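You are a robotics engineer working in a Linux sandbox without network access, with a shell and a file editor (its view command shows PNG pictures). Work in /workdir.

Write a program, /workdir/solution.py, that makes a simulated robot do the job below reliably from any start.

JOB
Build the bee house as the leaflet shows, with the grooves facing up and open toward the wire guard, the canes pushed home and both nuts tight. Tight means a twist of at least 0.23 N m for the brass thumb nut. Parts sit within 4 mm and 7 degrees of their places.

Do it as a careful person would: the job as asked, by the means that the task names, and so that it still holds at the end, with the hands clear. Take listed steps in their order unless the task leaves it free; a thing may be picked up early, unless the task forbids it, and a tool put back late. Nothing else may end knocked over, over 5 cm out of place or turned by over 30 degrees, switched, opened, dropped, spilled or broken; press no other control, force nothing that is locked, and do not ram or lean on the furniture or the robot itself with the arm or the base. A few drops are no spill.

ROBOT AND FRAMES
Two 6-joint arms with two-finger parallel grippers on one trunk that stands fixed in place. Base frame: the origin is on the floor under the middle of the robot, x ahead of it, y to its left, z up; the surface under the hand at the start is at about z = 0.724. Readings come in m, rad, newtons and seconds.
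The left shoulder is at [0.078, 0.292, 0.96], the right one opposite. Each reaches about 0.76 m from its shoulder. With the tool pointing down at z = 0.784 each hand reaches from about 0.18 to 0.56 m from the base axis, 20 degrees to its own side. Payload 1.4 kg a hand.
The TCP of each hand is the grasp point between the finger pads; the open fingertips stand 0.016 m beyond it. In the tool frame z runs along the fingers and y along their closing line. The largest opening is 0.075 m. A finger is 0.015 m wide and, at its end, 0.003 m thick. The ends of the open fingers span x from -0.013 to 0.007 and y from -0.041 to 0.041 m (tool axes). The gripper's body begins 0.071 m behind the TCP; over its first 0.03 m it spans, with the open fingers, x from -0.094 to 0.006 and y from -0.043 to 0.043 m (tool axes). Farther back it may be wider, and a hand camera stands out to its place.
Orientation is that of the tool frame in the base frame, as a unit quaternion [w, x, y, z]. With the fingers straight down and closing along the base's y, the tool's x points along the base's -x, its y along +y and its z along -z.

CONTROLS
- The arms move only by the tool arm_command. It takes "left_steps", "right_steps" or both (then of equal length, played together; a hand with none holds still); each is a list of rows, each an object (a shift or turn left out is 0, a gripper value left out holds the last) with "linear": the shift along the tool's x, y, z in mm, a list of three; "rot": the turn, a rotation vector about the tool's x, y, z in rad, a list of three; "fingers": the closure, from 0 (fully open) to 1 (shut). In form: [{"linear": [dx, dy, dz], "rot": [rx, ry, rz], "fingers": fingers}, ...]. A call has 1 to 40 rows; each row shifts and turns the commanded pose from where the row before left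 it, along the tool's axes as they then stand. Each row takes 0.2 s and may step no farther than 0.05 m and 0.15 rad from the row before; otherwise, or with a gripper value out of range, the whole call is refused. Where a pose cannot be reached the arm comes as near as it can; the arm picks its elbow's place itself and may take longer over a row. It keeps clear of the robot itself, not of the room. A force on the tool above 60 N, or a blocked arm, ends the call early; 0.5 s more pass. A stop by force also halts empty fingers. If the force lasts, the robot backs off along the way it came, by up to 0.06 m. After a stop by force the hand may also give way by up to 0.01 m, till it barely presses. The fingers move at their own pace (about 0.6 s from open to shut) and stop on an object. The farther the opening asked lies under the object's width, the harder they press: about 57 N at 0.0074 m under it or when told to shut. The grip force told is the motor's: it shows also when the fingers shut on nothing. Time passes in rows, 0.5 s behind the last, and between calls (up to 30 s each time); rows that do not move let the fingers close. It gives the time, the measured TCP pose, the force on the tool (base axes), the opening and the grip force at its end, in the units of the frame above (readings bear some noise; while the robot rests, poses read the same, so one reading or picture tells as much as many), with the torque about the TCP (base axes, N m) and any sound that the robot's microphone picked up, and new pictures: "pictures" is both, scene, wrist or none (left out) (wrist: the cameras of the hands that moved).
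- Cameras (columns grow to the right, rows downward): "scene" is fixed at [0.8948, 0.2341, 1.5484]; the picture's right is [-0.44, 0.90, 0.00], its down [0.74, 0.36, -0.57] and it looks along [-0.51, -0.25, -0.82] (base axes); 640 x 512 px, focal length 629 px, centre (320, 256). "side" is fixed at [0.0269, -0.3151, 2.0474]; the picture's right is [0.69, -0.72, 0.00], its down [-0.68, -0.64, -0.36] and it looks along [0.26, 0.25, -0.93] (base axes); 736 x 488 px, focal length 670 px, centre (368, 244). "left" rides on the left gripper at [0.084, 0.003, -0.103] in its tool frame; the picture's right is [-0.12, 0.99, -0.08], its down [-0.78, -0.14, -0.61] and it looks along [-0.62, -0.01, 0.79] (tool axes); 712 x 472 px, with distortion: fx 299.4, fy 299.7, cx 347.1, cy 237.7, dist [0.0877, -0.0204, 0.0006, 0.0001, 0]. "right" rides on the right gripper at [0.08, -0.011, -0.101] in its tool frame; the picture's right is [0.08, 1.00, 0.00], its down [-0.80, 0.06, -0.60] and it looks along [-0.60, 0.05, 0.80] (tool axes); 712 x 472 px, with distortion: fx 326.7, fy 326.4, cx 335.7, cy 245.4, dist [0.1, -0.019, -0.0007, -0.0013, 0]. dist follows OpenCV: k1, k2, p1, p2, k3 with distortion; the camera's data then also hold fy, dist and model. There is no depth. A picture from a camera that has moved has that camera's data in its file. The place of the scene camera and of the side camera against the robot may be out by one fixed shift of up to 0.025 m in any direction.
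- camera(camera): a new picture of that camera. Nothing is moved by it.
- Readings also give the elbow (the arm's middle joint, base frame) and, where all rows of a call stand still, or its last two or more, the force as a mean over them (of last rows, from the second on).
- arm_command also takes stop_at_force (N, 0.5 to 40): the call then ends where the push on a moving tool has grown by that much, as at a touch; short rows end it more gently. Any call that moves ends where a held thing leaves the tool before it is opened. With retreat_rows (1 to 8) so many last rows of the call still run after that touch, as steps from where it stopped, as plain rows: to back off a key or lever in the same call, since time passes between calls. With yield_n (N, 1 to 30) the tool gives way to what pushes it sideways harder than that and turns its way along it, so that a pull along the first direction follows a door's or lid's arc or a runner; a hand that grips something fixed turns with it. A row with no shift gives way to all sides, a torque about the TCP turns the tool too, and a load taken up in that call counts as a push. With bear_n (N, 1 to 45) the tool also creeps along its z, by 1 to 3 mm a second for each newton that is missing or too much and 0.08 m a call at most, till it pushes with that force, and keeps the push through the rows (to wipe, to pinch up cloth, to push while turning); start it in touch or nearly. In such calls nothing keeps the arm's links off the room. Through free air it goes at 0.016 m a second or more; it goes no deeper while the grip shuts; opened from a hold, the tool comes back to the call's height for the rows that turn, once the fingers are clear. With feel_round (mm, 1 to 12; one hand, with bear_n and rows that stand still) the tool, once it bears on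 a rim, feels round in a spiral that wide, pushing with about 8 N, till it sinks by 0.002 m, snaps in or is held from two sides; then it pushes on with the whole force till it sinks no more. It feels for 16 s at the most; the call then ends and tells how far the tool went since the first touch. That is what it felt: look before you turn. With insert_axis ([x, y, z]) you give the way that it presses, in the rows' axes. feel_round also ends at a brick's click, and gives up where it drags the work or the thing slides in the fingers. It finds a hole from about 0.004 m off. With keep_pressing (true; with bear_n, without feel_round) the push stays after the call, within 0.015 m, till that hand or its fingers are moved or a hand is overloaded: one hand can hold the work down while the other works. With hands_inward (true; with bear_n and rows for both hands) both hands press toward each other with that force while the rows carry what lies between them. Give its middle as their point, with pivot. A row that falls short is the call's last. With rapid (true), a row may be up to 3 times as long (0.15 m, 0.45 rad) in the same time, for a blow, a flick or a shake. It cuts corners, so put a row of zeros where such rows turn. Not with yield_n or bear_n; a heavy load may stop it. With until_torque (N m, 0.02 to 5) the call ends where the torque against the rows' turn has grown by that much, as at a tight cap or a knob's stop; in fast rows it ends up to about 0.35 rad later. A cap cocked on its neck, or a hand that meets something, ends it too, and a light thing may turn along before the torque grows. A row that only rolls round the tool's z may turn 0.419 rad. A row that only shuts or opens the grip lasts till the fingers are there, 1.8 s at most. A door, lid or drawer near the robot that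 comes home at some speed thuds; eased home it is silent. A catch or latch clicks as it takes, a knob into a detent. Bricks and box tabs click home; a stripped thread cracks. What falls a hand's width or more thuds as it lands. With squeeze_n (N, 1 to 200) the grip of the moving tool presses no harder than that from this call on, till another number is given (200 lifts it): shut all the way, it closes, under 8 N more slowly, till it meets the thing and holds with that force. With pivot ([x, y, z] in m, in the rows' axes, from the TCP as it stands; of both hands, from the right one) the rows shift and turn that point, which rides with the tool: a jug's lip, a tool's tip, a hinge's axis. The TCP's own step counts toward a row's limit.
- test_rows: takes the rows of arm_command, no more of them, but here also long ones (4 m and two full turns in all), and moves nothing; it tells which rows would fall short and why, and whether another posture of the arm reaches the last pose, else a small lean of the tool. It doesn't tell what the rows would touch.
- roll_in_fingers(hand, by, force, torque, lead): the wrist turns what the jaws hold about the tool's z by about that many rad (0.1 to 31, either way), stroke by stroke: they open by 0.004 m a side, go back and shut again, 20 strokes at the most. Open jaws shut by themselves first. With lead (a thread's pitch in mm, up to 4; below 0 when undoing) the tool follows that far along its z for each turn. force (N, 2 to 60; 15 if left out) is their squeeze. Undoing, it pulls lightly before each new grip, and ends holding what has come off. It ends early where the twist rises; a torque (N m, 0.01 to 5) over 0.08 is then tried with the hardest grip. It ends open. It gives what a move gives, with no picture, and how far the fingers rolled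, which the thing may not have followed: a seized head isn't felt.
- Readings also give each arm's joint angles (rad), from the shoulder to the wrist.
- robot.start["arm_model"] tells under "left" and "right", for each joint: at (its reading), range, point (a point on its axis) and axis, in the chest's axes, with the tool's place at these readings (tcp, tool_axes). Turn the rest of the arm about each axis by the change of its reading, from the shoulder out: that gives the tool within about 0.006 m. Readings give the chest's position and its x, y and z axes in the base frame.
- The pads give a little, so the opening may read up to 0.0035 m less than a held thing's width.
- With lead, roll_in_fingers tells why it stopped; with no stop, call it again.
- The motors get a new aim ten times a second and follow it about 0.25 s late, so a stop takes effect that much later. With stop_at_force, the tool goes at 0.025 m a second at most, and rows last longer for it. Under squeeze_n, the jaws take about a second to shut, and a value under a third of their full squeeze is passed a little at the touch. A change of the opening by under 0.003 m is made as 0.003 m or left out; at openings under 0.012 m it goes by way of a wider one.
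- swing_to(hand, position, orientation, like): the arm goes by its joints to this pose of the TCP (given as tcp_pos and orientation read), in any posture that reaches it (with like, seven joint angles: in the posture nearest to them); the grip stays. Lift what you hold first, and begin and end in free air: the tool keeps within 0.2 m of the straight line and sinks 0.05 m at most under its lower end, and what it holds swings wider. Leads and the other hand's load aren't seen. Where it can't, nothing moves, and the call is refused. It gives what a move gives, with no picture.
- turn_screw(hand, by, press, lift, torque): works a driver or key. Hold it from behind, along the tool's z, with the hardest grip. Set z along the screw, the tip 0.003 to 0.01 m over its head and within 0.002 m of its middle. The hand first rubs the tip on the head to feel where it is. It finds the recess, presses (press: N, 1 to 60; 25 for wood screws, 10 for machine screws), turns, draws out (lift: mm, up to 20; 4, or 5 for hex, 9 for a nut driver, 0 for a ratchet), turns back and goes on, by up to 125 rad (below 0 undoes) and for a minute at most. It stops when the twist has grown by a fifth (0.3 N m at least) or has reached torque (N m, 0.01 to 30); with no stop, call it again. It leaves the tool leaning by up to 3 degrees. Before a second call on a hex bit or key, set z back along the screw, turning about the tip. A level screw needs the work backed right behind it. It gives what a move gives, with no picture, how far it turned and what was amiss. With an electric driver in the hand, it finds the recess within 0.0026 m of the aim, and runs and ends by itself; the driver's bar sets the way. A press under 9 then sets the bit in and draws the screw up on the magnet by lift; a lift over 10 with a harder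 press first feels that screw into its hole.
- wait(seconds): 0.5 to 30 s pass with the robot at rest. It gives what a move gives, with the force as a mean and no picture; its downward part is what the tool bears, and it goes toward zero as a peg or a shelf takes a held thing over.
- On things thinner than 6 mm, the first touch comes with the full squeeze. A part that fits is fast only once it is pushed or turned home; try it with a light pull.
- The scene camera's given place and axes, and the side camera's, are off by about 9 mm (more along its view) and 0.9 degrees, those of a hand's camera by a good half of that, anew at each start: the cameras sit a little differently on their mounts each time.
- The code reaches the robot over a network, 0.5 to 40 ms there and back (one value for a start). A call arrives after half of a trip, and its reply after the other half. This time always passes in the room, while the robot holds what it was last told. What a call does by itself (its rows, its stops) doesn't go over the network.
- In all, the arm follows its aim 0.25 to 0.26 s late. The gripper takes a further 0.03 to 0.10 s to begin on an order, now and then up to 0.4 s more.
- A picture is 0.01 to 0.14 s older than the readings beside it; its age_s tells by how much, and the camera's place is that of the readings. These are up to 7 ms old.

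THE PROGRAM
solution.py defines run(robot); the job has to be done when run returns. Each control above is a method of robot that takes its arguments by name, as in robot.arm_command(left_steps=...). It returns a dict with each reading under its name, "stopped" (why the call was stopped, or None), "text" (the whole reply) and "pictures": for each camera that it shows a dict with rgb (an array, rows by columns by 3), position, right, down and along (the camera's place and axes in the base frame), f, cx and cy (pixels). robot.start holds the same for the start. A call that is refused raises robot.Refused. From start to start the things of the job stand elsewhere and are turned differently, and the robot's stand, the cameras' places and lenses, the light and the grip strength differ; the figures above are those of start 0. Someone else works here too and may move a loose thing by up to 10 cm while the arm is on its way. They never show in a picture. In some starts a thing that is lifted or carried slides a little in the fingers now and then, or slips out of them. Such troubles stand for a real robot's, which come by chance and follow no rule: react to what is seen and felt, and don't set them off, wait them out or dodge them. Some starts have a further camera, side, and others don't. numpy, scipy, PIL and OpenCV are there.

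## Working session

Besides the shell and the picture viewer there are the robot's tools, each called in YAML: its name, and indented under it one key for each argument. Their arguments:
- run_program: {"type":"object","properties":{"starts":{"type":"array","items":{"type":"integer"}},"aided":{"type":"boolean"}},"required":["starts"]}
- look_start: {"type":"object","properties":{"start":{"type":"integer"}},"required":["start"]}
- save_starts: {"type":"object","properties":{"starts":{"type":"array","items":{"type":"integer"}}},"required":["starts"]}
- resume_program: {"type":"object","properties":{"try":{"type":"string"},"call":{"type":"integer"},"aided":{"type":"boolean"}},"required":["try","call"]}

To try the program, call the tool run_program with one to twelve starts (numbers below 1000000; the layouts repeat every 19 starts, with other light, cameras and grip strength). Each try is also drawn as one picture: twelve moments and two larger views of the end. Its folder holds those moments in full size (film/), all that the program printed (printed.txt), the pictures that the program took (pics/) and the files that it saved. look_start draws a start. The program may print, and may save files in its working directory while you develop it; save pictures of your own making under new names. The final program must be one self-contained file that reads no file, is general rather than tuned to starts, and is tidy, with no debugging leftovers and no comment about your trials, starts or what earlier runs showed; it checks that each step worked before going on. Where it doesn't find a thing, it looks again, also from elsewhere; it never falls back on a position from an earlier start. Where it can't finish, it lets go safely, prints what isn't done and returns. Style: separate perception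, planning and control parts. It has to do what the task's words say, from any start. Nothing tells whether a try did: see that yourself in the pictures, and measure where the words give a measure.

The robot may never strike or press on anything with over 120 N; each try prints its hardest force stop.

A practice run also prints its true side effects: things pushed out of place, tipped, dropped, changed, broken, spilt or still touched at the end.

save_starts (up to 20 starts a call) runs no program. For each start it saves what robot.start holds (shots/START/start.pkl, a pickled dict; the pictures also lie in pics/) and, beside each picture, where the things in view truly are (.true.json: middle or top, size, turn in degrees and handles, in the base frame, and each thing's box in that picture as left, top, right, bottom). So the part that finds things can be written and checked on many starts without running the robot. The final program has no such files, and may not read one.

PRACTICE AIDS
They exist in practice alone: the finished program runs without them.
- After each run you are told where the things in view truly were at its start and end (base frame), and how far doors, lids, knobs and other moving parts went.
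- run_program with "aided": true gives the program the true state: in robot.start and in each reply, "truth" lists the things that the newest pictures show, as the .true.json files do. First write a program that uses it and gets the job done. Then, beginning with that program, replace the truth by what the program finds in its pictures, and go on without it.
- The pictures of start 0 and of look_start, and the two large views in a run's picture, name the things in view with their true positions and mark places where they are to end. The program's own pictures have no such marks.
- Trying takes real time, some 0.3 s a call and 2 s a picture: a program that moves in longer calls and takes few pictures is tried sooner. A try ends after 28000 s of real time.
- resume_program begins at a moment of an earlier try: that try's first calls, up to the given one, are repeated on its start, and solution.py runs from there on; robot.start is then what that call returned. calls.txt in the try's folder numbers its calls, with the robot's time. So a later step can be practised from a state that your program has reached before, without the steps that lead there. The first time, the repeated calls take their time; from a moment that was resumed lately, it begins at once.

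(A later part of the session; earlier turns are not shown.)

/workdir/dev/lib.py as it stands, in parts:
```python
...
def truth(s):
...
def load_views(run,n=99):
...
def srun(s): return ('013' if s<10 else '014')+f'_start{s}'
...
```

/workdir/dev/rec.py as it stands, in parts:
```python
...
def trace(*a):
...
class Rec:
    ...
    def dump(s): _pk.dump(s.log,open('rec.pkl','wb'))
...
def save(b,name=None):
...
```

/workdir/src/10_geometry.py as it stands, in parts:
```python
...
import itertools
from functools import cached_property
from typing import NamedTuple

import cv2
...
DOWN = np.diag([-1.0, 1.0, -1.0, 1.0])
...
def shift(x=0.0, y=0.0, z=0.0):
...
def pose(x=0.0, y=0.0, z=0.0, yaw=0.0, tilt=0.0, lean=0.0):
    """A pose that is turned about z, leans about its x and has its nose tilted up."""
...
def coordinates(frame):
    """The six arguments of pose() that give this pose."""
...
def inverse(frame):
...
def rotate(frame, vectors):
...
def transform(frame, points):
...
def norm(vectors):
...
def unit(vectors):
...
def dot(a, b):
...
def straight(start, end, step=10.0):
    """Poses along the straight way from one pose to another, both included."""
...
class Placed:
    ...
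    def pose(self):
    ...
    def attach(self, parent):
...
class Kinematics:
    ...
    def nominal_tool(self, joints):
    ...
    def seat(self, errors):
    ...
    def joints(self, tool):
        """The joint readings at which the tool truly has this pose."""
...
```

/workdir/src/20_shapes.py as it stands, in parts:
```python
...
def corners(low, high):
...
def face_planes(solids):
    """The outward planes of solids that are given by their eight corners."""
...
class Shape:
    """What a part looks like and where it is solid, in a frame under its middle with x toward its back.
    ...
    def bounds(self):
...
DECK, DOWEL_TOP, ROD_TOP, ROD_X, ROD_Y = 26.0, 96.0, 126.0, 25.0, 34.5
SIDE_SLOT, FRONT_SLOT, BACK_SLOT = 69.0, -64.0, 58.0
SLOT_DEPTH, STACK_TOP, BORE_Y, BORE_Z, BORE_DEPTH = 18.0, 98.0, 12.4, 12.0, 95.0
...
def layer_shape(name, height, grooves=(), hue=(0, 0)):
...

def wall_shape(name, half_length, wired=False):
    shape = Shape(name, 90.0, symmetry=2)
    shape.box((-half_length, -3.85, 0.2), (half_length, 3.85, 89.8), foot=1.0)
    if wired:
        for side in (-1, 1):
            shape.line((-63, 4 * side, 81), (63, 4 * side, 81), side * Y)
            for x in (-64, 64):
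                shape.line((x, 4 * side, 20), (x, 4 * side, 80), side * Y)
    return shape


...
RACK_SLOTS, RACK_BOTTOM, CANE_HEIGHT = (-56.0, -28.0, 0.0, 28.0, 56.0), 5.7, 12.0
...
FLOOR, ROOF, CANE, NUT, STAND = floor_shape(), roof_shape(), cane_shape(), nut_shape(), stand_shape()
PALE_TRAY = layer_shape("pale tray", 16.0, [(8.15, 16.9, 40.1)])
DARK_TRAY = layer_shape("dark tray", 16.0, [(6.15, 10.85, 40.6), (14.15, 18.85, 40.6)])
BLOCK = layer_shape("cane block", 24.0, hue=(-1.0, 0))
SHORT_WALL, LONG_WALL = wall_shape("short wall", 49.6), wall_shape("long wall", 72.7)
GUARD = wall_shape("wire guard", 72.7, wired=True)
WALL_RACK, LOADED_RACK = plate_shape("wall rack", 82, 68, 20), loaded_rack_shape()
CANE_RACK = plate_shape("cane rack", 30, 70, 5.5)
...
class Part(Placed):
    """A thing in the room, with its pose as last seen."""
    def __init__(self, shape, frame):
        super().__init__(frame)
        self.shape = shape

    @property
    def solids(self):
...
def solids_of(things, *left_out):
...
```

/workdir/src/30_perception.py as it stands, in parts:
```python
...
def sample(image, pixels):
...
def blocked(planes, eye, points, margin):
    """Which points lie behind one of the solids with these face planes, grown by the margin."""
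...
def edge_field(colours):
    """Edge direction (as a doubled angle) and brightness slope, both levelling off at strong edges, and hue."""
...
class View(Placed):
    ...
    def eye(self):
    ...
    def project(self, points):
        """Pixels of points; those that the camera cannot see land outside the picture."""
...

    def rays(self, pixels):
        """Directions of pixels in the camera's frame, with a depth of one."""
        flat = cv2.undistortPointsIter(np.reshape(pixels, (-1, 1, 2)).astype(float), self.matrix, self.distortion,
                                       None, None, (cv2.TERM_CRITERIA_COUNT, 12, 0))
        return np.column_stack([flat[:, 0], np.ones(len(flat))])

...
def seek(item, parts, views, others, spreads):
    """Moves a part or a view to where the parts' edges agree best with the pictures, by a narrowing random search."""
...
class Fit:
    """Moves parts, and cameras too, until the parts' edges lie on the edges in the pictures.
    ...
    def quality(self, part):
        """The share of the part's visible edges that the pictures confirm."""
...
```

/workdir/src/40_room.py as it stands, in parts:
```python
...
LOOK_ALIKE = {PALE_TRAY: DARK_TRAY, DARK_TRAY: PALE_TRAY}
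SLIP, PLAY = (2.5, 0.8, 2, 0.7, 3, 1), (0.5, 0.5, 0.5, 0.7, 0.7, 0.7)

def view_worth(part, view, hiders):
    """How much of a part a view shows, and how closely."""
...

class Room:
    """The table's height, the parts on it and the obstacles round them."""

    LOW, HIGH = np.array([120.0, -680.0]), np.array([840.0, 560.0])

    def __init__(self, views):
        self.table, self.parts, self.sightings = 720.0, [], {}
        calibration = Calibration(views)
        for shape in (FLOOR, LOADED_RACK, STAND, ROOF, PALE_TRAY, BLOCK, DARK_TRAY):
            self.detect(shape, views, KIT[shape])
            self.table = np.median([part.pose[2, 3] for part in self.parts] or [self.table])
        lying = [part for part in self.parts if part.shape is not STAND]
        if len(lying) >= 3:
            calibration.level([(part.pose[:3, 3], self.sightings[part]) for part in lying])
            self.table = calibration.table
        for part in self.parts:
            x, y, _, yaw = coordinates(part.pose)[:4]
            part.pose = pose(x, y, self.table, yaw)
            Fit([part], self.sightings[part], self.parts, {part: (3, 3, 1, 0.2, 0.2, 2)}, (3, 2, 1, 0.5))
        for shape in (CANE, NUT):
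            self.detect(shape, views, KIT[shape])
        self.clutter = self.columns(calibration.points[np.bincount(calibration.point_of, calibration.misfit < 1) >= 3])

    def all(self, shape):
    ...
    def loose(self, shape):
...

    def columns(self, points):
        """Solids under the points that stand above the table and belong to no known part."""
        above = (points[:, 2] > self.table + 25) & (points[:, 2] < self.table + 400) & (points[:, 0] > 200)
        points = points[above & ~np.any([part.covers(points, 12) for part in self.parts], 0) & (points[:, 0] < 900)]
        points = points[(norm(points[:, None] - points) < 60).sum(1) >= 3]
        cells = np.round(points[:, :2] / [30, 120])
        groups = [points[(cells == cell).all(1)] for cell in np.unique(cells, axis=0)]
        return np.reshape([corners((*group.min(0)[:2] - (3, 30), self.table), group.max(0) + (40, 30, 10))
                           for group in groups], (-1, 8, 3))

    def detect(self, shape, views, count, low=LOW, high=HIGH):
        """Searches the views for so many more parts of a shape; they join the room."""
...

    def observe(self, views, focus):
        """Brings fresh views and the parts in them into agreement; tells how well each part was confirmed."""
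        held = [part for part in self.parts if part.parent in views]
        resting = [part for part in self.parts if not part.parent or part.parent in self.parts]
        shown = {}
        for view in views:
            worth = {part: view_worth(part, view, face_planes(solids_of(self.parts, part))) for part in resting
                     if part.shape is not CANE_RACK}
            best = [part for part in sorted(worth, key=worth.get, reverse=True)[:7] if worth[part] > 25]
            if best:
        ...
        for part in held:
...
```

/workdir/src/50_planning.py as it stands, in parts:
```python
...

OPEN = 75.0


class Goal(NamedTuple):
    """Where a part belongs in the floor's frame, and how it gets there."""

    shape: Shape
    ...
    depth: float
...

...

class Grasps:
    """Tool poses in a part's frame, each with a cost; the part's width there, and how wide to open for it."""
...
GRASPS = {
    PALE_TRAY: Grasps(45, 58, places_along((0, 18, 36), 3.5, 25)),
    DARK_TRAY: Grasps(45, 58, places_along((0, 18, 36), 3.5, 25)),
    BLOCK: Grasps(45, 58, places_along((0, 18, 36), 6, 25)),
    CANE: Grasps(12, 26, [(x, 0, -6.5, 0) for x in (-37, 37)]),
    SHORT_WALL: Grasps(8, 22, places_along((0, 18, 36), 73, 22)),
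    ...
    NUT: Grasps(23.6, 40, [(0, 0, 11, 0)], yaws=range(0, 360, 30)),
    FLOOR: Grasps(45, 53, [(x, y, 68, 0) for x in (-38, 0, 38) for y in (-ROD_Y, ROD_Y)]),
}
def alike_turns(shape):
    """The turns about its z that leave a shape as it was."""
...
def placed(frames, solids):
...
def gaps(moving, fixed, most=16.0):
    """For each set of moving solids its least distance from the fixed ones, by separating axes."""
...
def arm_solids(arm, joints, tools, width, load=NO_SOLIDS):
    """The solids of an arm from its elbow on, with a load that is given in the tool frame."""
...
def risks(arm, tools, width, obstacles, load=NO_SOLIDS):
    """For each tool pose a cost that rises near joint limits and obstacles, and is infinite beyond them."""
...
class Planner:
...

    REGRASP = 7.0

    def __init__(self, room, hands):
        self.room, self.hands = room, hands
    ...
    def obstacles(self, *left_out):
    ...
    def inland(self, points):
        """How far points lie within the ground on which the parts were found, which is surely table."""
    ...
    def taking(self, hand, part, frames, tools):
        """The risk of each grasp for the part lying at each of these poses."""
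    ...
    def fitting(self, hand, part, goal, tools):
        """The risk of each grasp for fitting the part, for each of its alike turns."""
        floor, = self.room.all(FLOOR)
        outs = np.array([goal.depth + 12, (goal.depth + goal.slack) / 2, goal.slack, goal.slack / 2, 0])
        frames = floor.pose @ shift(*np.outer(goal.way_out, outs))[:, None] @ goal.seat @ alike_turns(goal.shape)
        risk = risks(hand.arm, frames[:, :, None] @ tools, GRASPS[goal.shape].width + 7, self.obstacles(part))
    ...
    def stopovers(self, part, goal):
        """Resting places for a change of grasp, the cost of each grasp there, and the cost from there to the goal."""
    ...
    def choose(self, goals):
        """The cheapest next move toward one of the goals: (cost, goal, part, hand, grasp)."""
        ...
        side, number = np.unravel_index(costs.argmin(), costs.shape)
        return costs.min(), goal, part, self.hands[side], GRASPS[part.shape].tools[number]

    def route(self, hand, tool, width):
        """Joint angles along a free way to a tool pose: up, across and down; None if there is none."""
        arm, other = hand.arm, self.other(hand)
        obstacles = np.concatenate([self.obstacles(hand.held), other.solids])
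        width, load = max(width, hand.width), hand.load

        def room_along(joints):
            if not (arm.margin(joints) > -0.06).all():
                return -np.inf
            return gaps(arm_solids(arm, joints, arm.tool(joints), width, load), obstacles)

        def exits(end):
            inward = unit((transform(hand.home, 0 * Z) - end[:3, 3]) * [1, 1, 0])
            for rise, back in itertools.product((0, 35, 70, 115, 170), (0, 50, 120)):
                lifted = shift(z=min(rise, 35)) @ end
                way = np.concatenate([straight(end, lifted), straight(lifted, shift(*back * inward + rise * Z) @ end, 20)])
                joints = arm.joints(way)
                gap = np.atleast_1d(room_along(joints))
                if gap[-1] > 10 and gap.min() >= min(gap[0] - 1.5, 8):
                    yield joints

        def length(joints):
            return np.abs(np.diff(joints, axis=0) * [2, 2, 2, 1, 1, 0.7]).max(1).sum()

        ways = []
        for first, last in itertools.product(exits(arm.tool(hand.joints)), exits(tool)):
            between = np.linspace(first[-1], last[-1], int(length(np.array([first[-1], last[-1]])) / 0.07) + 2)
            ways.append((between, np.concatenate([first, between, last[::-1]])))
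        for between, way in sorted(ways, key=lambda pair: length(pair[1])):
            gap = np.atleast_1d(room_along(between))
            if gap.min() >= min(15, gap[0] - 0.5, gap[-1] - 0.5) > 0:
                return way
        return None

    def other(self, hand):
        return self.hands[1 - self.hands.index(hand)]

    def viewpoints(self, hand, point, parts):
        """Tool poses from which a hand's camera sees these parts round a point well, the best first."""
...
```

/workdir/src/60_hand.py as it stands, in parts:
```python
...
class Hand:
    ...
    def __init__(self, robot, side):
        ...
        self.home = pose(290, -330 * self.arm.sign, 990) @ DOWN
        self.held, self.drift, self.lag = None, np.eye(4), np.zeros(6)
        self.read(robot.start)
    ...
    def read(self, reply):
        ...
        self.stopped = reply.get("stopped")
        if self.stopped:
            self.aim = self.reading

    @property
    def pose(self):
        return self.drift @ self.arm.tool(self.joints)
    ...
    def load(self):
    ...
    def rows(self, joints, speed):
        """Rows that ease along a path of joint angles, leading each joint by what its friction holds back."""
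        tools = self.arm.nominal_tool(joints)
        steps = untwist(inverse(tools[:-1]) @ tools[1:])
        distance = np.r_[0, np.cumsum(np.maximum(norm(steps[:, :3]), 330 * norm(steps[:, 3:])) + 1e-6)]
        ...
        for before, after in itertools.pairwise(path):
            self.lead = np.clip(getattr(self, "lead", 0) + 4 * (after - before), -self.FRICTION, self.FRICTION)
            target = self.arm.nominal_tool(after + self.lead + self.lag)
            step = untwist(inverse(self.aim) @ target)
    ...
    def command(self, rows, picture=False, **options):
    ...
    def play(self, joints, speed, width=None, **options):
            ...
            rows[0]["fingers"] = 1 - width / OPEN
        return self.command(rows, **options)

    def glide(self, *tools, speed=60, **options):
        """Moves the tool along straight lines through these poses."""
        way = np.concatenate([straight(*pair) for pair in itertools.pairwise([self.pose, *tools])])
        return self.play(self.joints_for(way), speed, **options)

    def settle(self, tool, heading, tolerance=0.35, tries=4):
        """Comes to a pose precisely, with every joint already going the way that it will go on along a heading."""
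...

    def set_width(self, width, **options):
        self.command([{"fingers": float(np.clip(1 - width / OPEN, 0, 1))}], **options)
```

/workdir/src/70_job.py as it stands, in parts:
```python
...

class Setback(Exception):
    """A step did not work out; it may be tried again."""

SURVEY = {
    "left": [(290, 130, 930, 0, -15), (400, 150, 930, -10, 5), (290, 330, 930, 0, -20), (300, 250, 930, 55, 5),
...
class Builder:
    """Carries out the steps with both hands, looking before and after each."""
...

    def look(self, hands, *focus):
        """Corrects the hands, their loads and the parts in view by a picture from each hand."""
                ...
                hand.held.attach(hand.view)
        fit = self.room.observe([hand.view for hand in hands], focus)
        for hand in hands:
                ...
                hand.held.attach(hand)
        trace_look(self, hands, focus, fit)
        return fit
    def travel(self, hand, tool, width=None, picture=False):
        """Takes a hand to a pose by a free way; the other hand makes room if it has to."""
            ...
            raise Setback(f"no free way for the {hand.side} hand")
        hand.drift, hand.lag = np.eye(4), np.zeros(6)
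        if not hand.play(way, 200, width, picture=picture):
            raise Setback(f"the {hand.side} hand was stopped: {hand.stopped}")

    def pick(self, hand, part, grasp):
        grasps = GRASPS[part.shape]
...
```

View /workdir/runs/017_start0/film.png

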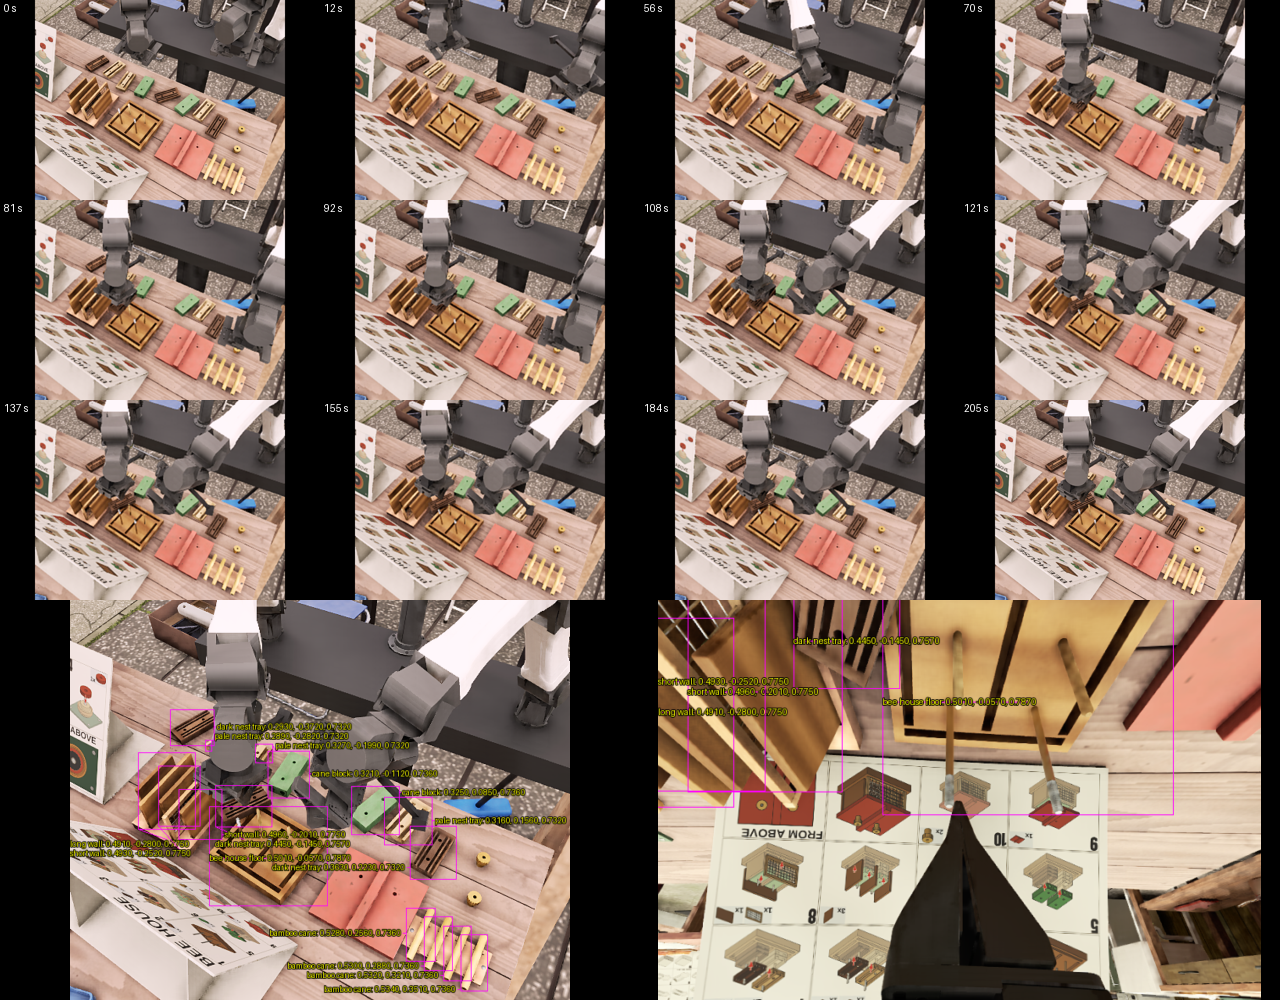

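```bash
cd /workdir && cat > dev/e6.py <<'E'
def main(robot):
    b=load('/workdir/runs/016_start0/state32.pkl',robot);o,hand=b.hands;part=hand.held;goal=b.goal
    above=lambda d,x=0,y=0: b.floor.pose@shift(x,y,goal.depth+d)@goal.seat@inverse(part.local)
    rel=lambda: coordinates(inverse(b.floor.pose@shift(z=goal.depth)@goal.seat)@part.pose)
    hand.lag*=0
    for x,y in ((1,0),(2,0),(1,1),(-1,0),(1,-2),(3.5,0)):
        hand.glide(above(10,x,y),above(-9,x,y),speed=60);trace(x,y,rel(),hand.force,hand.width)
        if hand.width<40: break
        b.look([hand],b.floor);trace('seen',rel())
        hand.glide(shift(z=8-rel()[2])@hand.pose)
E
./mk e6
```

```text
1529 solution.py
```

resume_program:
  try: "016_start0"
  call: 32

```text
start 0: the program ran to its end; ended at 117 s after 18 calls; force stops 0; side effects: bee dark is still touched; picture: runs/018_start0/film.png
truly, at the start (base frame, m): bee house floor middle [0.5, -0.059, 0.787], turned -98.0 degrees; pale nest tray middle [0.316, 0.156, 0.732], turned 76.0 degrees; pale nest tray middle [0.327, -0.199, 0.732], turned -89.0 degrees; pale nest tray middle [0.289, -0.282, 0.732], turned 76.0 degrees; dark nest tray middle [0.363, 0.223, 0.732], turned 82.0 degrees; dark nest tray middle [0.293, -0.372, 0.732], turned -112.0 degrees; dark nest tray middle [0.315, -0.006, 0.732], turned 48.0 degrees; cane block middle [0.321, -0.112, 0.736], turned 90.0 degrees; cane block middle [0.325, 0.085, 0.736], turned -110.0 degrees; bamboo cane middle [0.534, 0.351, 0.736], turned -93.0 degrees; bamboo cane middle [0.532, 0.321, 0.736], turned -93.0 degrees; bamboo cane middle [0.53, 0.288, 0.736], turned -93.0 degrees; bamboo cane middle [0.528, 0.256, 0.736], turned -93.0 degrees; short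 wall middle [0.496, -0.196, 0.775], turned -3.0 degrees; long wall middle [0.491, -0.28, 0.775], turned -3.0 degrees; short wall middle [0.493, -0.252, 0.775], turned -3.0 degrees
truly, at the end (base frame, m): bee house floor middle [0.499, -0.059, 0.787], turned -99.0 degrees; pale nest tray middle [0.316, 0.156, 0.732], turned 76.0 degrees; pale nest tray middle [0.327, -0.199, 0.732], turned -89.0 degrees; pale nest tray middle [0.289, -0.282, 0.732], turned 76.0 degrees; dark nest tray middle [0.363, 0.223, 0.732], turned 82.0 degrees; dark nest tray middle [0.293, -0.372, 0.732], turned -112.0 degrees; dark nest tray middle [0.502, -0.096, 0.863], turned -99.0 degrees; cane block middle [0.321, -0.112, 0.736], turned 90.0 degrees; cane block middle [0.325, 0.085, 0.736], turned -110.0 degrees; bamboo cane middle [0.534, 0.351, 0.736], turned -93.0 degrees; bamboo cane middle [0.532, 0.321, 0.736], turned -93.0 degrees; bamboo cane middle [0.53, 0.288, 0.736], turned -93.0 degrees; bamboo cane middle [0.528, 0.256, 0.736], turned -93.0 degrees; short wall middle [0.496, -0.196, 0.775], turned -3.0 degrees; long wall middle [0.491, -0.28, 0.775], turned -3.0 degrees; short wall middle [0.493, -0.252, 0.775], turned -3.0 degrees
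real 30 in calls 29 calls 19
```

```bash
cd /workdir && ./tr | cut -c1-110; uptime; ps aux --sort=-%cpu | head -4 | cut -c1-150
```

```text
1 1 0 [0.23 -2.2 -11.0 -0.42 -0.22 -0.21] [-0.20 -0.10 0.10] 44.10
2     look r [-0.46 1.1 0.35] *flor:0.88/359 *daay:0.92/330 lock:0.80/341 roof:0.88/75
2 seen [-0.45 -0.42 -11.0 -0.15 0.46 -0.31]
4 2 0 [1.5 -1.1 -1.0 -0.09 -0.09 0.24] [-1.3 1.2 5.4] 44.10
5     look r [-0.66 0.71 1.1] *flor:0.87/362 *daay:0.92/329 lock:0.83/344 roof:0.87/78
5 seen [1.7 -1.4 -0.22 -0.15 0.33 0.17]
7 1 1 [-1.7 1.6 -10.9 0.08 -0.36 0.15] [0.20 0.20 0.30] 44.10
8     look r [0.17 -1.0 0.43] *flor:0.88/355 *daay:0.92/329 lock:0.81/339 roof:0.87/80
8 seen [-0.46 0.12 -11.7 -0.16 -0.26 0.34]
10 -1 0 [-1.0 -0.78 -11.2 0.01 0.04 -0.13] [0.50 -1.3 0.40] 44.10
11     look r [0.34 -0.99 0.29] *flor:0.88/361 *daay:0.91/330 lock:0.81/343 roof:0.87/78
11 seen [-0.53 -0.70 -11.2 0.19 0.56 -0.18]
13 1 -2 [0.63 -2.7 -12.0 -0.26 -0.06 0.09] [4.2 3.0 -0.40] 44.10
14     look r [-0.80 1.3 -0.30] *flor:0.88/354 *daay:0.92/330 lock:0.80/343 roof:0.88/79
14 seen [-0.51 -0.63 -12.6 0.04 0.61 0.09]
16 3.50 0 [6.1 0.01 -1.4 -0.03 0.65 0.49] [0.50 1.8 5.7] 44.10
17     look r [-0.76 0.92 0.75] *flor:0.87/357 *daay:0.93/330 lock:0.82/329 roof:0.85/76
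17 seen [6.5 -0.36 -0.40 0.03 1.2 0.55]
 08:04:13 up 57 min,  0 users,  load average: 0.09, 0.42, 0.92
USER       PID %CPU %MEM    VSZ   RSS TTY      STAT START   TIME COMMAND
root         1  0.3  0.3  67268 14940 ?        S<Ll 07:06   0:10 /process_api --firecracker-init --addr 0.0.0.0:2024 --max-ws-buffer-size 32768 --bloc
root      1187  0.2  0.0      0     0 ?        I    07:16   0:08 [kdamond.0]
```

```bash
cd /workdir && python3 - <<'E'
s=open('src/20_shapes.py').read()
s=s.replace('''def wall_shape(''','''def block_ends_shape():
    """The places on both ends of a block where its bores may be."""
    shape = Shape("block ends", 0.0)
    for end, y in itertools.product((-1, 1), (-BORE_Y, BORE_Y)):
        shape.ring((51 * end, y, BORE_Z), 6.3, end * X)
    return shape


def wall_shape(''',1)
s=s.replace('BLOCK = layer_shape("cane block", 24.0, hue=(-1.0, 0))','BLOCK, BLOCK_ENDS = layer_shape("cane block", 24.0, hue=(-1.0, 0)), block_ends_shape()')
s=s.replace('WALL_RACK, LOADED_RACK =','WALLS = SHORT_WALL, LONG_WALL, GUARD\nWALL_RACK, LOADED_RACK =')
s=s.replace('''        self.shape = shape
''','''        self.shape = shape
        self.direction_proof = 0.0
''')
open('src/20_shapes.py','w').write(s)

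s=open('src/30_perception.py').read()
s=s.replace('''    def rays(self, pixels):''','''    def shows(self, points, hiders):
        hidden = blocked(np.concatenate([self.robot, hiders]), self.eye, points, 0.7)
        return self.inside(self.project(points)) & ~hidden

    def rays(self, pixels):''')
open('src/30_perception.py','w').write(s)

s=open('src/40_room.py').read()
s=s.replace('''SLIP, PLAY = (2.5, 0.8, 2, 0.7, 3, 1), (0.5, 0.5, 0.5, 0.7, 0.7, 0.7)''','''# How far a thing may be from where it is thought to be (mm and degrees, in its own frame).
IN_HAND, ON_TABLE = (2.5, 1.2, 2, 0.7, 3, 1), (1.5, 1.5, 0.4, 0.2, 0.2, 1)
IN_SLOT, IN_SEAT = (0.7, 0.4, 0.5, 1.5, 0.4, 0.4), (0.5, 0.5, 0.5, 0.7, 0.7, 0.7)
CAMERA_DRIFT = (3, 3, 3, 0.5, 0.5, 0.5)''')
s=s.replace('''class Room:''','''def bore_evidence(block, view, hiders):
    """How strongly a view tells that a block's bores are in its front end rather than in its back."""
    evidence = 0.0
    for end in (-1, 1):
        grid = [(51 * end, y + dy, BORE_Z + dz) for y in (-BORE_Y, 0, BORE_Y) for dy in (-2, 0, 2) for dz in (0, 2, 4)]
        points = transform(block.pose, grid)
        sight = view.eye - points[13]
        size = 12 * view.focal * end * dot(sight, block.pose[:3, 0]) / dot(sight, sight)
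        if size > 4 and view.shows(points, hiders).all():
            left, middle, right = sample(view.colours, view.project(points))[:, 0].reshape(3, -1).mean(1) + 5
            evidence -= end * min(size - 3, 9) * np.clip((0.8 - max(left, right) / middle) / 0.12, -1, 1)
    return evidence


def mesh_evidence(wall, views, hiders):
    """How much fine detail the views show on a wall's faces."""
    details = [np.zeros(1)]
    for view in views:
        side = np.sign(transform(inverse(wall.pose), view.eye)[1])
        points = transform(wall.pose, [(x, 4 * side, z) for x in range(-56, 57, 4) for z in range(30, 77, 3)])
        shown = view.shows(points, hiders) & (np.abs(unit(view.eye - points) @ wall.pose[:3, 1]) > 0.2)
        details.append(norm(sample(edge_field(view.colours), view.project(points))[shown, :2]))
    return np.concatenate(details).mean()


class Room:''')
s=s.replace('''        self.clutter = self.columns(''','''        for block in self.all(BLOCK):
            self.orient(block, views)
        for rack in self.all(LOADED_RACK):
            self.unload(rack, views)
        if self.all(CANE):
            middle = np.mean([cane.middle for cane in self.all(CANE)], 0)
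            self.parts.append(Part(CANE_RACK, pose(*middle[:2], self.table, coordinates(self.all(CANE)[0].pose)[3])))
        self.clutter = self.columns(''')
s=s.replace('''    def columns(self''','''    def hiders(self, part):
        return face_planes(solids_of(self.parts, part))

    def orient(self, block, views):
        """Turns a block's model round if the views so far show its bores at the other end."""
        block.direction_proof += sum(bore_evidence(block, view, self.hiders(block)) for view in views)
        if block.direction_proof < 0:
            block.local, block.direction_proof = block.local @ BLOCK.half_turn, -block.direction_proof

    def unload(self, rack, views):
        """Splits the loaded rack into the rack and its five walls."""
        rack.shape = WALL_RACK
        walls = [Part(shape, rack.pose @ shift(0, y, RACK_BOTTOM))
                 for y, shape in zip(RACK_SLOTS, itertools.cycle((SHORT_WALL, LONG_WALL)))]
        self.parts += walls
        for wall in walls:
            wall.attach(rack)
        trace("mesh", np.array([mesh_evidence(wall, views, self.hiders(wall)) for wall in walls[1::2]]))
        max(walls[1::2], key=lambda wall: mesh_evidence(wall, views, self.hiders(wall))).shape = GUARD

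    def columns(self''')
a=s.index('    def observe')
s=s[:a]+'''    def looseness(self, part):
        if part.parent in self.parts:
            return IN_SLOT if part.shape in WALLS else IN_SEAT
        return IN_HAND if part.parent else ON_TABLE

    def observe(self, views, doubts):
        """Brings fresh views and the parts in them into agreement; some parts may be farther off, by their doubts."""
        held = [part for part in self.parts if part.parent in views]
        resting = [part for part in self.parts if self.looseness(part) is not IN_HAND and part.shape is not CANE_RACK]
        shown = []
        for view in views:
            worth = {part: view_worth(part, view, self.hiders(part)) for part in resting}
            best = [part for part in sorted(worth, key=worth.get, reverse=True)[:7] if worth[part] > 25]
            if best:
                seek(view, best, [view], self.parts, (3.5, 3.5, 3.5, 0, 0, 0))
            shown += best
        doubts = dict.fromkeys(held, IN_HAND) | doubts
        for part, spreads in doubts.items():
            seek(part, [part] + [child for child in shown if child.parent is part], views, self.parts, spreads)
        parts = list(dict.fromkeys([*doubts, *shown]))
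        parents = [part.parent for part in parts if part.parent in self.parts]
        spreads = {part: np.maximum(self.looseness(part), np.divide(doubts.get(part, 0), 2)) for part in parts + parents}
        fit = Fit(parts, views, self.parts, spreads | dict.fromkeys(views, CAMERA_DRIFT), (2.5, 1.5, 1, 0.5, 0.5))
        for block in self.loose(BLOCK):
            if block in parts and fit.quality(block) > 0.6:
                self.orient(block, views)
        return fit
'''
open('src/40_room.py','w').write(s)

s=open('src/50_planning.py').read()
a=s.index('class Goal');b=s.index('class Grasps')
s=s[:a]+'''@dataclass(eq=False)
class Goal:
    """A part's seat in the floor's frame and the way out of it.

    Along that way lie the gates, where the part has to find a hole or a rod, the distance from
    which it is clear of the house, and the slack within which it may be let go.
    """

    shape: Shape
    seat: np.ndarray
    way_out: np.ndarray
    gates: tuple
    clear: float
    slack: float

    def at(self, distance):
        return shift(*np.multiply.outer(self.way_out, distance)) @ self.seat


def leaflet_steps():
    """The steps of the leaflet; the goals within one step may be reached in any order."""
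    def layer(shape, y, level):
        height = DECK + 16 * level
        return Goal(shape, pose(0, y, height), Z, (ROD_TOP - height, DOWEL_TOP - height), ROD_TOP - height + 16, 18)

    def cane(y):
        return Goal(CANE, pose(BORE_DEPTH - 100, y, STACK_TOP - BORE_Z), -X, (BORE_DEPTH,), BORE_DEPTH + 16, 45)

    def wall(shape, x, y, yaw):
        return Goal(shape, pose(x, y, DECK - SLOT_DEPTH, yaw), Z, (SLOT_DEPTH,), 104, 10)

    def on_rods(shape, x, y, height, slack):
        return Goal(shape, pose(x, y, height), Z, (ROD_TOP - height,), ROD_TOP - height + 16, slack)

    return [*([layer(PALE_TRAY, ROD_Y, level), layer(DARK_TRAY, -ROD_Y, level)] for level in range(3)),
            [layer(BLOCK, y, 3) for y in (ROD_Y, -ROD_Y)],
            [cane(y + offset) for y in (-ROD_Y, ROD_Y) for offset in (-BORE_Y, BORE_Y)],
            [wall(SHORT_WALL, 0, y, 0) for y in (0, SIDE_SLOT, -SIDE_SLOT)],
            [wall(LONG_WALL, BACK_SLOT, 0, 90), wall(GUARD, FRONT_SLOT, 0, 90)],
            [on_rods(ROOF, 0, 0, STACK_TOP, 4)],
            [on_rods(NUT, ROD_X, y, STACK_TOP + 12, 0) for y in (ROD_Y, -ROD_Y)]]


'''+s[b:]
s=s.replace("[(x, y, 68, 0) for x in (-38, 0, 38) for y in (-ROD_Y, ROD_Y)]","[(x, y, z, z / 12 - 5) for x in (-36, 36) for y in (-ROD_Y, ROD_Y) for z in (60, 76)]")
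s=s.replace('''        outs = np.array([goal.depth + 12, (goal.depth + goal.slack) / 2, goal.slack, goal.slack / 2, 0])
        frames = floor.pose @ shift(*np.outer(goal.way_out, outs))[:, None] @ goal.seat @ alike_turns(goal.shape)''','''        distances = np.array([goal.clear, (goal.clear + goal.slack) / 2, goal.slack, goal.slack / 2, 0])
        frames = floor.pose @ goal.at(distances)[:, None] @ alike_turns(goal.shape)''')
s=s.replace('''        return costs.min(), goal, part, self.hands[side], GRASPS[part.shape].tools[number]
''','''        return costs.min(), goal, part, self.hands[side], GRASPS[part.shape].tools[number]

    def stopover(self, hand, goal):
        """Where a hand should put its part down for a new grasp; None if it can go straight to the goal."""
        part, grasp = hand.held, inverse(hand.held.local)[None]
        direct = self.fitting(hand, part, goal, grasp).min()
        if direct < self.REGRASP:
            return None
        spots, _, onward = self.stopovers(part, goal)
        costs = self.taking(hand, part, spots, grasp)[:, 0] + np.minimum(onward, 100)
        if costs.min(initial=np.inf) < direct:
            return spots[costs.argmin()]
        if direct == np.inf:
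            raise Setback(f"the {part.shape.name} can neither be fitted nor put down")
        return None

    def release_distance(self, hand, goal):
        """How near to its seat a hand can bring its part and still open."""
        floor, = self.room.all(FLOOR)
        distances = np.arange(goal.slack + 1.0)
        tools = floor.pose @ goal.at(distances) @ inverse(hand.held.local)
        solids = arm_solids(hand.arm, hand.arm.joints(tools), tools, GRASPS[goal.shape].width + 7)
        return distances[gaps(solids, self.obstacles(hand.held)) > 2].min(initial=goal.slack)

    def floor_path(self):
        """Poses along which the floor can slide past the other things to near the work place."""
        floor, = self.room.all(FLOOR)
        start = coordinates(floor.pose)[[0, 1, 3]]
        ends = self.WORK_PLACE + self.chance.normal(size=(500, 3)) * (25, 25, 4) * self.chance.random((500, 1)) * 2
        vias = start + self.chance.uniform((-220, -70, -25), (0, 70, 25), (500, 3)) * self.chance.random((500, 1)) ** 0.3
        turned = np.where(self.chance.random((500, 1)) < 0.5, vias, np.c_[vias[:, :2], ends[:, 2]])
        legs = [np.linspace(a, b, 12, axis=1) for a, b in itertools.pairwise([start + 0 * vias, vias, turned, ends])]
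        ways = np.concatenate(legs, 1)
        frames = pose(ways[..., 0], ways[..., 1], floor.pose[2, 3], ways[..., 2])
        others = self.obstacles(*(part for part in self.room.parts if floor in (part, part.parent)))[:-2]
        outline = corners(FLOOR.bounds[0], (*FLOOR.bounds[1, :2], DECK))[None]
        gap = gaps(placed(frames.reshape(-1, 4, 4), outline), others).reshape(ways.shape[:2])
        costs = (np.exp(-gap / 4).mean(1) * 10 + np.maximum(55 - self.inland(ways).min(1), 0) / 3
                 + norm((ends - self.WORK_PLACE) / (30, 40, 8)) ** 2 + norm(np.diff(ways, axis=1)).sum(1) / 80)
        best = frames[costs.argmin()]
        trace("floor path", costs.min(), ways[costs.argmin(), [0, 11, 23, 35]], gap[costs.argmin()].min())
        return best

    def stroke(self, frames):
        """The hand and the grasp that can take the floor farthest along some poses, and how many of them."""
        floor, = self.room.all(FLOOR)
        grasps = GRASPS[FLOOR]
        risk = np.array([self.taking(hand, None, frames[:1], grasps.tools)[0] for hand in self.hands])
        others = self.obstacles(*(part for part in self.room.parts if floor in (part, part.parent)))
        along = np.array([risks(hand.arm, frames[:, None] @ grasps.tools, grasps.opening, others) for hand in self.hands])
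        costs = np.maximum.accumulate(along, 1) + (risk + grasps.costs)[:, None] - 0.6 * np.arange(len(frames))[:, None]
        side, last, number = np.unravel_index(costs.argmin(), costs.shape)
        if not np.isfinite(costs.min()):
            raise Setback("the house is out of reach")
        return self.hands[side], grasps.tools[number], last + 1
''')
s=s.replace('''    REGRASP = 7.0
''','''    REGRASP = 7.0
    WORK_PLACE = np.array([365.0, 10.0, 0.0])
''')
s=s.replace('''OPEN = 75.0
''','''OPEN = 75.0


class Setback(Exception):
    """A step did not work out; it may be tried again."""
''')
open('src/50_planning.py','w').write(s)
s=open('src/10_geometry.py').read()
s=s.replace('from functools import cached_property\nfrom typing import NamedTuple\n','from dataclasses import dataclass\nfrom functools import cached_property\n')
open('src/10_geometry.py','w').write(s)

s=open('src/60_hand.py').read()
a=s.index('    def settle');b=s.index('    def set_width')
s=s[:a]+s[b:]
s=s.replace('self.held, self.drift, self.lag = None, np.eye(4), np.zeros(6)','self.held, self.drift, self.lead = None, np.eye(4), np.zeros(6)').replace('getattr(self, "lead", 0)','self.lead').replace(' + self.lag','')
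s=s.replace('''            if self.stopped:
                trace("   stopped:", self.stopped)
                return False
        return True
''','''            if self.stopped:
                raise Setback(f"the {self.side} hand was {self.stopped}")
''').replace('        return self.command(rows, **options)','        self.command(rows, **options)').replace('        return self.play(','        self.play(')
s=s.replace('''    def glide(self, *tools, speed=60, **options):
        """Moves the tool along straight lines through these poses."""
        way = np.concatenate([straight(*pair) for pair in itertools.pairwise([self.pose, *tools])])''','''    def glide(self, *tools, speed=80, start=None, **options):
        """Moves the tool along straight lines through these poses."""
        start = self.pose if start is None else start
        way = np.concatenate([straight(*pair) for pair in itertools.pairwise([start, *tools])])''')
s=s.replace('''        tools = self.arm.nominal_tool(joints)
''','''        if not np.isfinite(joints).all():
            raise Setback(f"the {self.side} hand cannot reach so far")
        tools = self.arm.nominal_tool(joints)
''')
open('src/60_hand.py','w').write(s)

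s=open('src/70_job.py').read()
a=s.index('class Setback');b=s.index('SURVEY = {');s=s[:a]+s[b:]
s=s.replace('def look(self, hands, *focus):','def look(self, hands, doubts):').replace('for hand in hands], focus)','for hand in hands], doubts)').replace('hands, focus, fit','hands, doubts, fit')
s=s.replace('''        hand.drift, hand.lag = np.eye(4), np.zeros(6)
        if not hand.play(way, 200, width, picture=picture):
            raise Setback(f"the {hand.side} hand was stopped: {hand.stopped}")
''','''        hand.drift = np.eye(4)
        hand.play(way, 220, width, picture=picture)
''')
a=s.index('    def pick')
s=s[:a]+'''    def watch(self, hand, point, parts):
        """Brings a hand's camera to where it sees these parts; tells whether there is such a place."""
        for tool in self.planner.viewpoints(hand, point, parts)[:3]:
            if norm((tool - hand.pose)[:3, 3]) < 30 and np.trace(tool[:3, :3].T @ hand.pose[:3, :3]) > 2.95:
                return True
            if self.planner.route(hand, tool, hand.width) is not None:
                self.travel(hand, tool, None if hand.held else OPEN, picture=True)
                return True
        return False

    def confirm(self, hand, part):
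        """Looks at a resting part; if it is not where it was, it is searched for nearby."""
        doubt = (1, 0.5, 0, 3, 0, 0.5) if part.parent else (3, 3, 0, 0, 0, 2)
        if self.look([hand], {part: doubt}).quality(part) > 0.5:
            return
        whole = part.parent or part
        family = [other for other in self.room.parts if whole in (other, other.parent)]
        self.room.parts = [other for other in self.room.parts if other not in family]
        views = [hand.view]
        for tool in [None] + self.planner.viewpoints(hand, whole.middle, [whole])[:9:3]:
            if tool is not None:
                self.travel(hand, shift(z=50) @ tool, OPEN, picture=True)
                self.look([hand], {})
                views.append(hand.view)
            for found in self.room.detect(whole.shape, views, 1, whole.middle[:2] - 130, whole.middle[:2] + 130):
                whole.pose, whole.direction_proof = found.pose, 0.0
                self.room.parts[-1:] = family
                raise Setback(f"the {whole.shape.name} has been moved")
        raise Setback(f"the {whole.shape.name} is gone")

    def grip(self, hand, part, grasp):
        """Looks at a part from just above and shuts the fingers on it."""
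        grasps, before = GRASPS[part.shape], part.pose
        self.travel(hand, shift(z=42) @ part.pose @ grasp, grasps.opening, picture=True)
        self.confirm(hand, part)
        if dot(before[:3, 0], part.pose[:3, 0]) < 0:
            raise Setback(f"the {part.shape.name} lies the other way round")
        tool = part.pose @ grasp
        hand.glide(shift(z=30) @ tool, tool)
        trace("   at grip", (inverse(tool) @ hand.pose)[:3, 3])
        hand.set_width(0)
        trace("   width", hand.width)
        if abs(hand.width - grasps.width + 1) > 3.5:
            raise Setback(f"the grasp of the {part.shape.name} failed")

    def pick(self, hand, part, grasp):
        self.grip(hand, part, grasp)
        hand.held = part
        part.attach(hand)
        before = part.local = shift(y=-part.local[1, 3]) @ part.local
        hand.glide(shift(z=100 if part.shape in WALLS else 35) @ hand.pose, speed=120)

    def let_go(self, hand, parent, width, *way):
        hand.set_width(width)
        hand.held.attach(parent)
        hand.held = None
        hand.glide(*way, speed=140, picture=True)

    def put_down(self, hand, spot):
        part = hand.held
        self.travel(hand, shift(z=35) @ spot @ inverse(part.local), picture=True)
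        self.look([hand], {})
        tool = spot @ inverse(part.local)
        hand.glide(shift(z=25) @ tool, shift(z=-1.5) @ tool)
        self.let_go(hand, None, GRASPS[part.shape].opening, shift(z=42) @ tool)
        part.pose = spot
        self.confirm(hand, part)

    def offset(self, part, goal):
        """How far a part is out of its seat along the way, and its miss across it (floor's axes)."""
        miss = (inverse(self.floor.pose) @ part.pose - goal.seat)[:3, 3]
        return miss @ goal.way_out, miss - (miss @ goal.way_out) * goal.way_out

    def tool_at(self, hand, goal, distance, aside=0 * Z):
        return self.floor.pose @ shift(*aside) @ goal.at(distance) @ inverse(hand.held.local)

    def pass_gate(self, hand, goal, gate, eyes):
        """Moves the held part through a gate; where it is held up, it circles a little, looks and starts anew."""
        across = np.roll(goal.way_out, 1), np.roll(goal.way_out, 2)

        def ring(radius, angle):
            return radius * (np.cos(angle) * across[0] + np.sin(angle) * across[1])

        correction = np.zeros(3)
        for attempt in range(12):
            wanted = ring(0.45 * attempt ** 0.6, 2.4 * attempt) if attempt > 1 else 0 * Z
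            aside = wanted + correction
            inside = self.tool_at(hand, goal, gate - 6, aside)
            hand.glide(self.tool_at(hand, goal, gate + 8, aside), inside, speed=60)
            trace("   stab", attempt, self.offset(hand.held, goal)[0] - gate, self.offset(hand.held, goal)[1], hand.force)
            if self.offset(hand.held, goal)[0] > gate - 3.5:
                circles = [self.tool_at(hand, goal, gate - 6, aside + ring(min(1.5 + angle / 4, 4), angle))
                           for angle in np.arange(0, 13, 0.8)]
                hand.glide(*circles, inside, speed=25, start=inside)
                trace("   wiggle", self.offset(hand.held, goal)[0] - gate, self.offset(hand.held, goal)[1], hand.force)
            if self.offset(hand.held, goal)[0] <= gate - 3.5:
                return
            self.look(eyes, {self.floor: ON_TABLE})
            distance, miss = self.offset(hand.held, goal)
            trace("   seen", distance - gate, coordinates(inverse(self.floor.pose @ goal.at(gate)) @ hand.held.pose))
            if distance < gate - 2.5:
                return
            correction = np.clip(correction + 0.6 * (wanted - miss), -3, 3)
            hand.glide(shift(*rotate(self.floor.pose, 6 * goal.way_out)) @ hand.pose)
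        raise Setback(f"the {goal.shape.name} does not go in")

    def fit(self, hand, goal):
        """Brings the held part into its seat and lets go of it."""
        part, other = hand.held, self.planner.other(hand)
        risk = self.planner.fitting(hand, part, goal, inverse(part.local)[None])
        part.local = part.local @ inverse(alike_turns(part.shape)[risk.argmin()])
        self.travel(hand, self.tool_at(hand, goal, goal.clear), picture=True)
        eyes = [hand]
        if part.shape in (CANE, *WALLS) and self.watch(other, transform(part.pose, 30 * X * (part.shape is CANE)), [part, self.floor]):
            eyes.append(other)
        self.look(eyes, {self.floor: (3, 3, 0, 0, 0, 2)})
        trace("   hover", coordinates(inverse(self.floor.pose @ goal.at(goal.clear)) @ part.pose), "grasp", coordinates(inverse(part.local) @ DOWN))
        if goal.clear > goal.gates[0] + 30:
            hand.glide(self.tool_at(hand, goal, goal.clear - 6), self.tool_at(hand, goal, goal.gates[0] + 12), picture=True)
            self.look(eyes, {self.floor: ON_TABLE})
        for gate in goal.gates:
            self.pass_gate(hand, goal, gate, eyes)
        distance = self.planner.release_distance(hand, goal)
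        hand.glide(self.tool_at(hand, goal, distance - 0.5))
        trace("   release", distance, *self.offset(part, goal), hand.force)
        away = shift(z=ROD_TOP + 35 - transform(inverse(self.floor.pose), hand.pose[:3, 3])[2]) @ hand.pose
        self.let_go(hand, self.floor, GRASPS[part.shape].width + 7, away)
        if part.shape is not CANE:
            part.local = goal.seat
        fit = self.look(eyes, {part: np.r_[1 + 5 * np.abs(goal.way_out), 1, 1, 1]})
        trace("   placed", fit.quality(part), coordinates(inverse(goal.seat) @ part.local))

    def bring_floor_near(self):
        """Slides the house to where both hands can reach all of it."""
        for _ in range(6):
            if (np.abs(coordinates(self.floor.pose)[[0, 1, 3]] - self.planner.WORK_PLACE) < (25, 35, 10)).all():
                return
            frames = self.planner.floor_path()
            if norm((frames[-1] - frames[0])[:3, 3]) < 15 and dot(frames[-1, :, 0], frames[0, :, 0]) > 0.99:
                return
            hand, grasp, count = self.planner.stroke(frames)
            trace("stroke", hand.side, coordinates(grasp @ DOWN), count)
            self.travel(self.planner.other(hand), self.planner.other(hand).home)
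            self.grip(hand, self.floor, grasp)
            self.floor.attach(hand)
            try:
                hand.glide(*frames[1:count] @ inverse(self.floor.local), speed=70)
                trace("   dragged", hand.force, coordinates(self.floor.pose))
                hand.set_width(GRASPS[FLOOR].opening)
            finally:
                x, y, _, yaw = coordinates(self.floor.pose)[:4]
                self.floor.local, self.floor.parent = pose(x, y, frames[0, 2, 3], yaw), None
            hand.glide(shift(z=75) @ hand.pose, picture=True)
            self.look([hand], {self.floor: (8, 8, 0, 0, 0, 5)})
            trace("   floor", coordinates(self.floor.pose))

    def advance(self, goals):
        """Makes one move toward these goals; a goal that is reached is taken off the list."""
        cost, goal, part, hand, grasp = self.planner.choose(goals)
        trace("PLAN", part.shape.name, hand.side, cost, coordinates(part.pose)[[0, 1, 3]], coordinates(grasp @ DOWN)[[0, 3, 4]])
        if cost == np.inf:
            raise Setback(f"the {part.shape.name} is out of reach")
        if part.shape is BLOCK and part.direction_proof < 6:
            self.watch(hand, part.middle, [Part(BLOCK_ENDS, part.pose)])
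            self.confirm(hand, part)
            return
        self.pick(hand, part, grasp)
        spot = self.planner.stopover(hand, goal)
        if spot is None:
            self.fit(hand, goal)
            goals.remove(goal)
        else:
            self.put_down(hand, spot)
'''
open('src/70_job.py','w').write(s)
E
cat > dev/e5.py <<'E'
def main(robot):
    b=Builder(robot);b.steps=leaflet_steps()
    for goals in b.steps[:4]:
        for k in range(9):
            if not goals: break
            save(b)
            try: b.advance(goals)
            except Setback as e:
                trace('SETBACK',e)
                if 'moved' not in str(e) and 'other way' not in str(e): return
    save(b);b.bring_floor_near();save(b)
E
cat > tmp/r1.py <<'E'
exec(open('dev/lib.py').read())
for s in map(int,sys.argv[1:]):
    LOG=[]
    def trace(*a): LOG.append(a)
    t=time.time();H,V=load_views(srun(s));R=Room(V);T=truth(s);o=[]
    for b in R.all(BLOCK):
        tt=min([a for a in T if a['name']=='cane block'],key=lambda a:norm(np.array(a['centre'])*1000-b.middle));o.append(round(b.direction_proof*np.cos(np.radians(coordinates(b.pose)[3]-tt['yaw']-90))))
    lw=[round(norm((np.array(a['centre'])*1000-R.all(LONG_WALL)[0].middle)[:2])) for a in T if a['name']=='long wall']
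    print(s,*[a[1] for a in LOG if a[0]=='mesh'],lw,o,end='; ')
    pickle.dump(([(h.arm.errors,h.arm.bracket) for h in H.values()],[v.pose for v in V],R.table,[(p.shape.name,p.pose) for p in R.parts],R.clutter),open(f'tmp/room{s}.pkl','wb'))
E
export OMP_NUM_THREADS=1 OPENBLAS_NUM_THREADS=1; ./py tmp/r1.py 0 1 2 3 4 5 6 7 8 9 > tmp/l0 2>&1 & ./py tmp/r1.py 10 11 12 13 14 15 16 17 18 > tmp/l1 2>&1; wait; cat tmp/l0 tmp/l1; ./mk e5
```

```text
0 [0.67 0.44] [19] [0, 0]; 1 [0.36 0.61] [5] [0, 3]; 2 [0.6  0.46] [9] [0, 0]; 3 [0.45 0.61] [10] [7, 0]; 4 [0.61 0.47] [13] [1, 0]; 5 [0.6  0.34] [5] [2, 0]; 6 [0.43 0.53] [13] [0, 2]; 7 [0.64 0.39] [12] [0, 0]; 8 [0.33 0.66] [2] [15, 0]; 9 [0.47 0.67] [7] [0, 5]; 10 [0.66 0.41] [6] [5, 1]; 11 [0.41 0.68] [10] [0, 0]; 12 [0.37 0.61] [9] [4, 0]; 13 [0.62 0.38] [5] [0, 8]; 14 [0.61 0.38] [8] [0, 0]; 15 [0.44 0.67] [10] [0, 11]; 16 [0.67 0.4 ] [10] [0, 0]; 17 [0.32 0.65] [4] [4, 0]; 18 [0.62 0.42] [7] [0, 9]; 1818 solution.py
```

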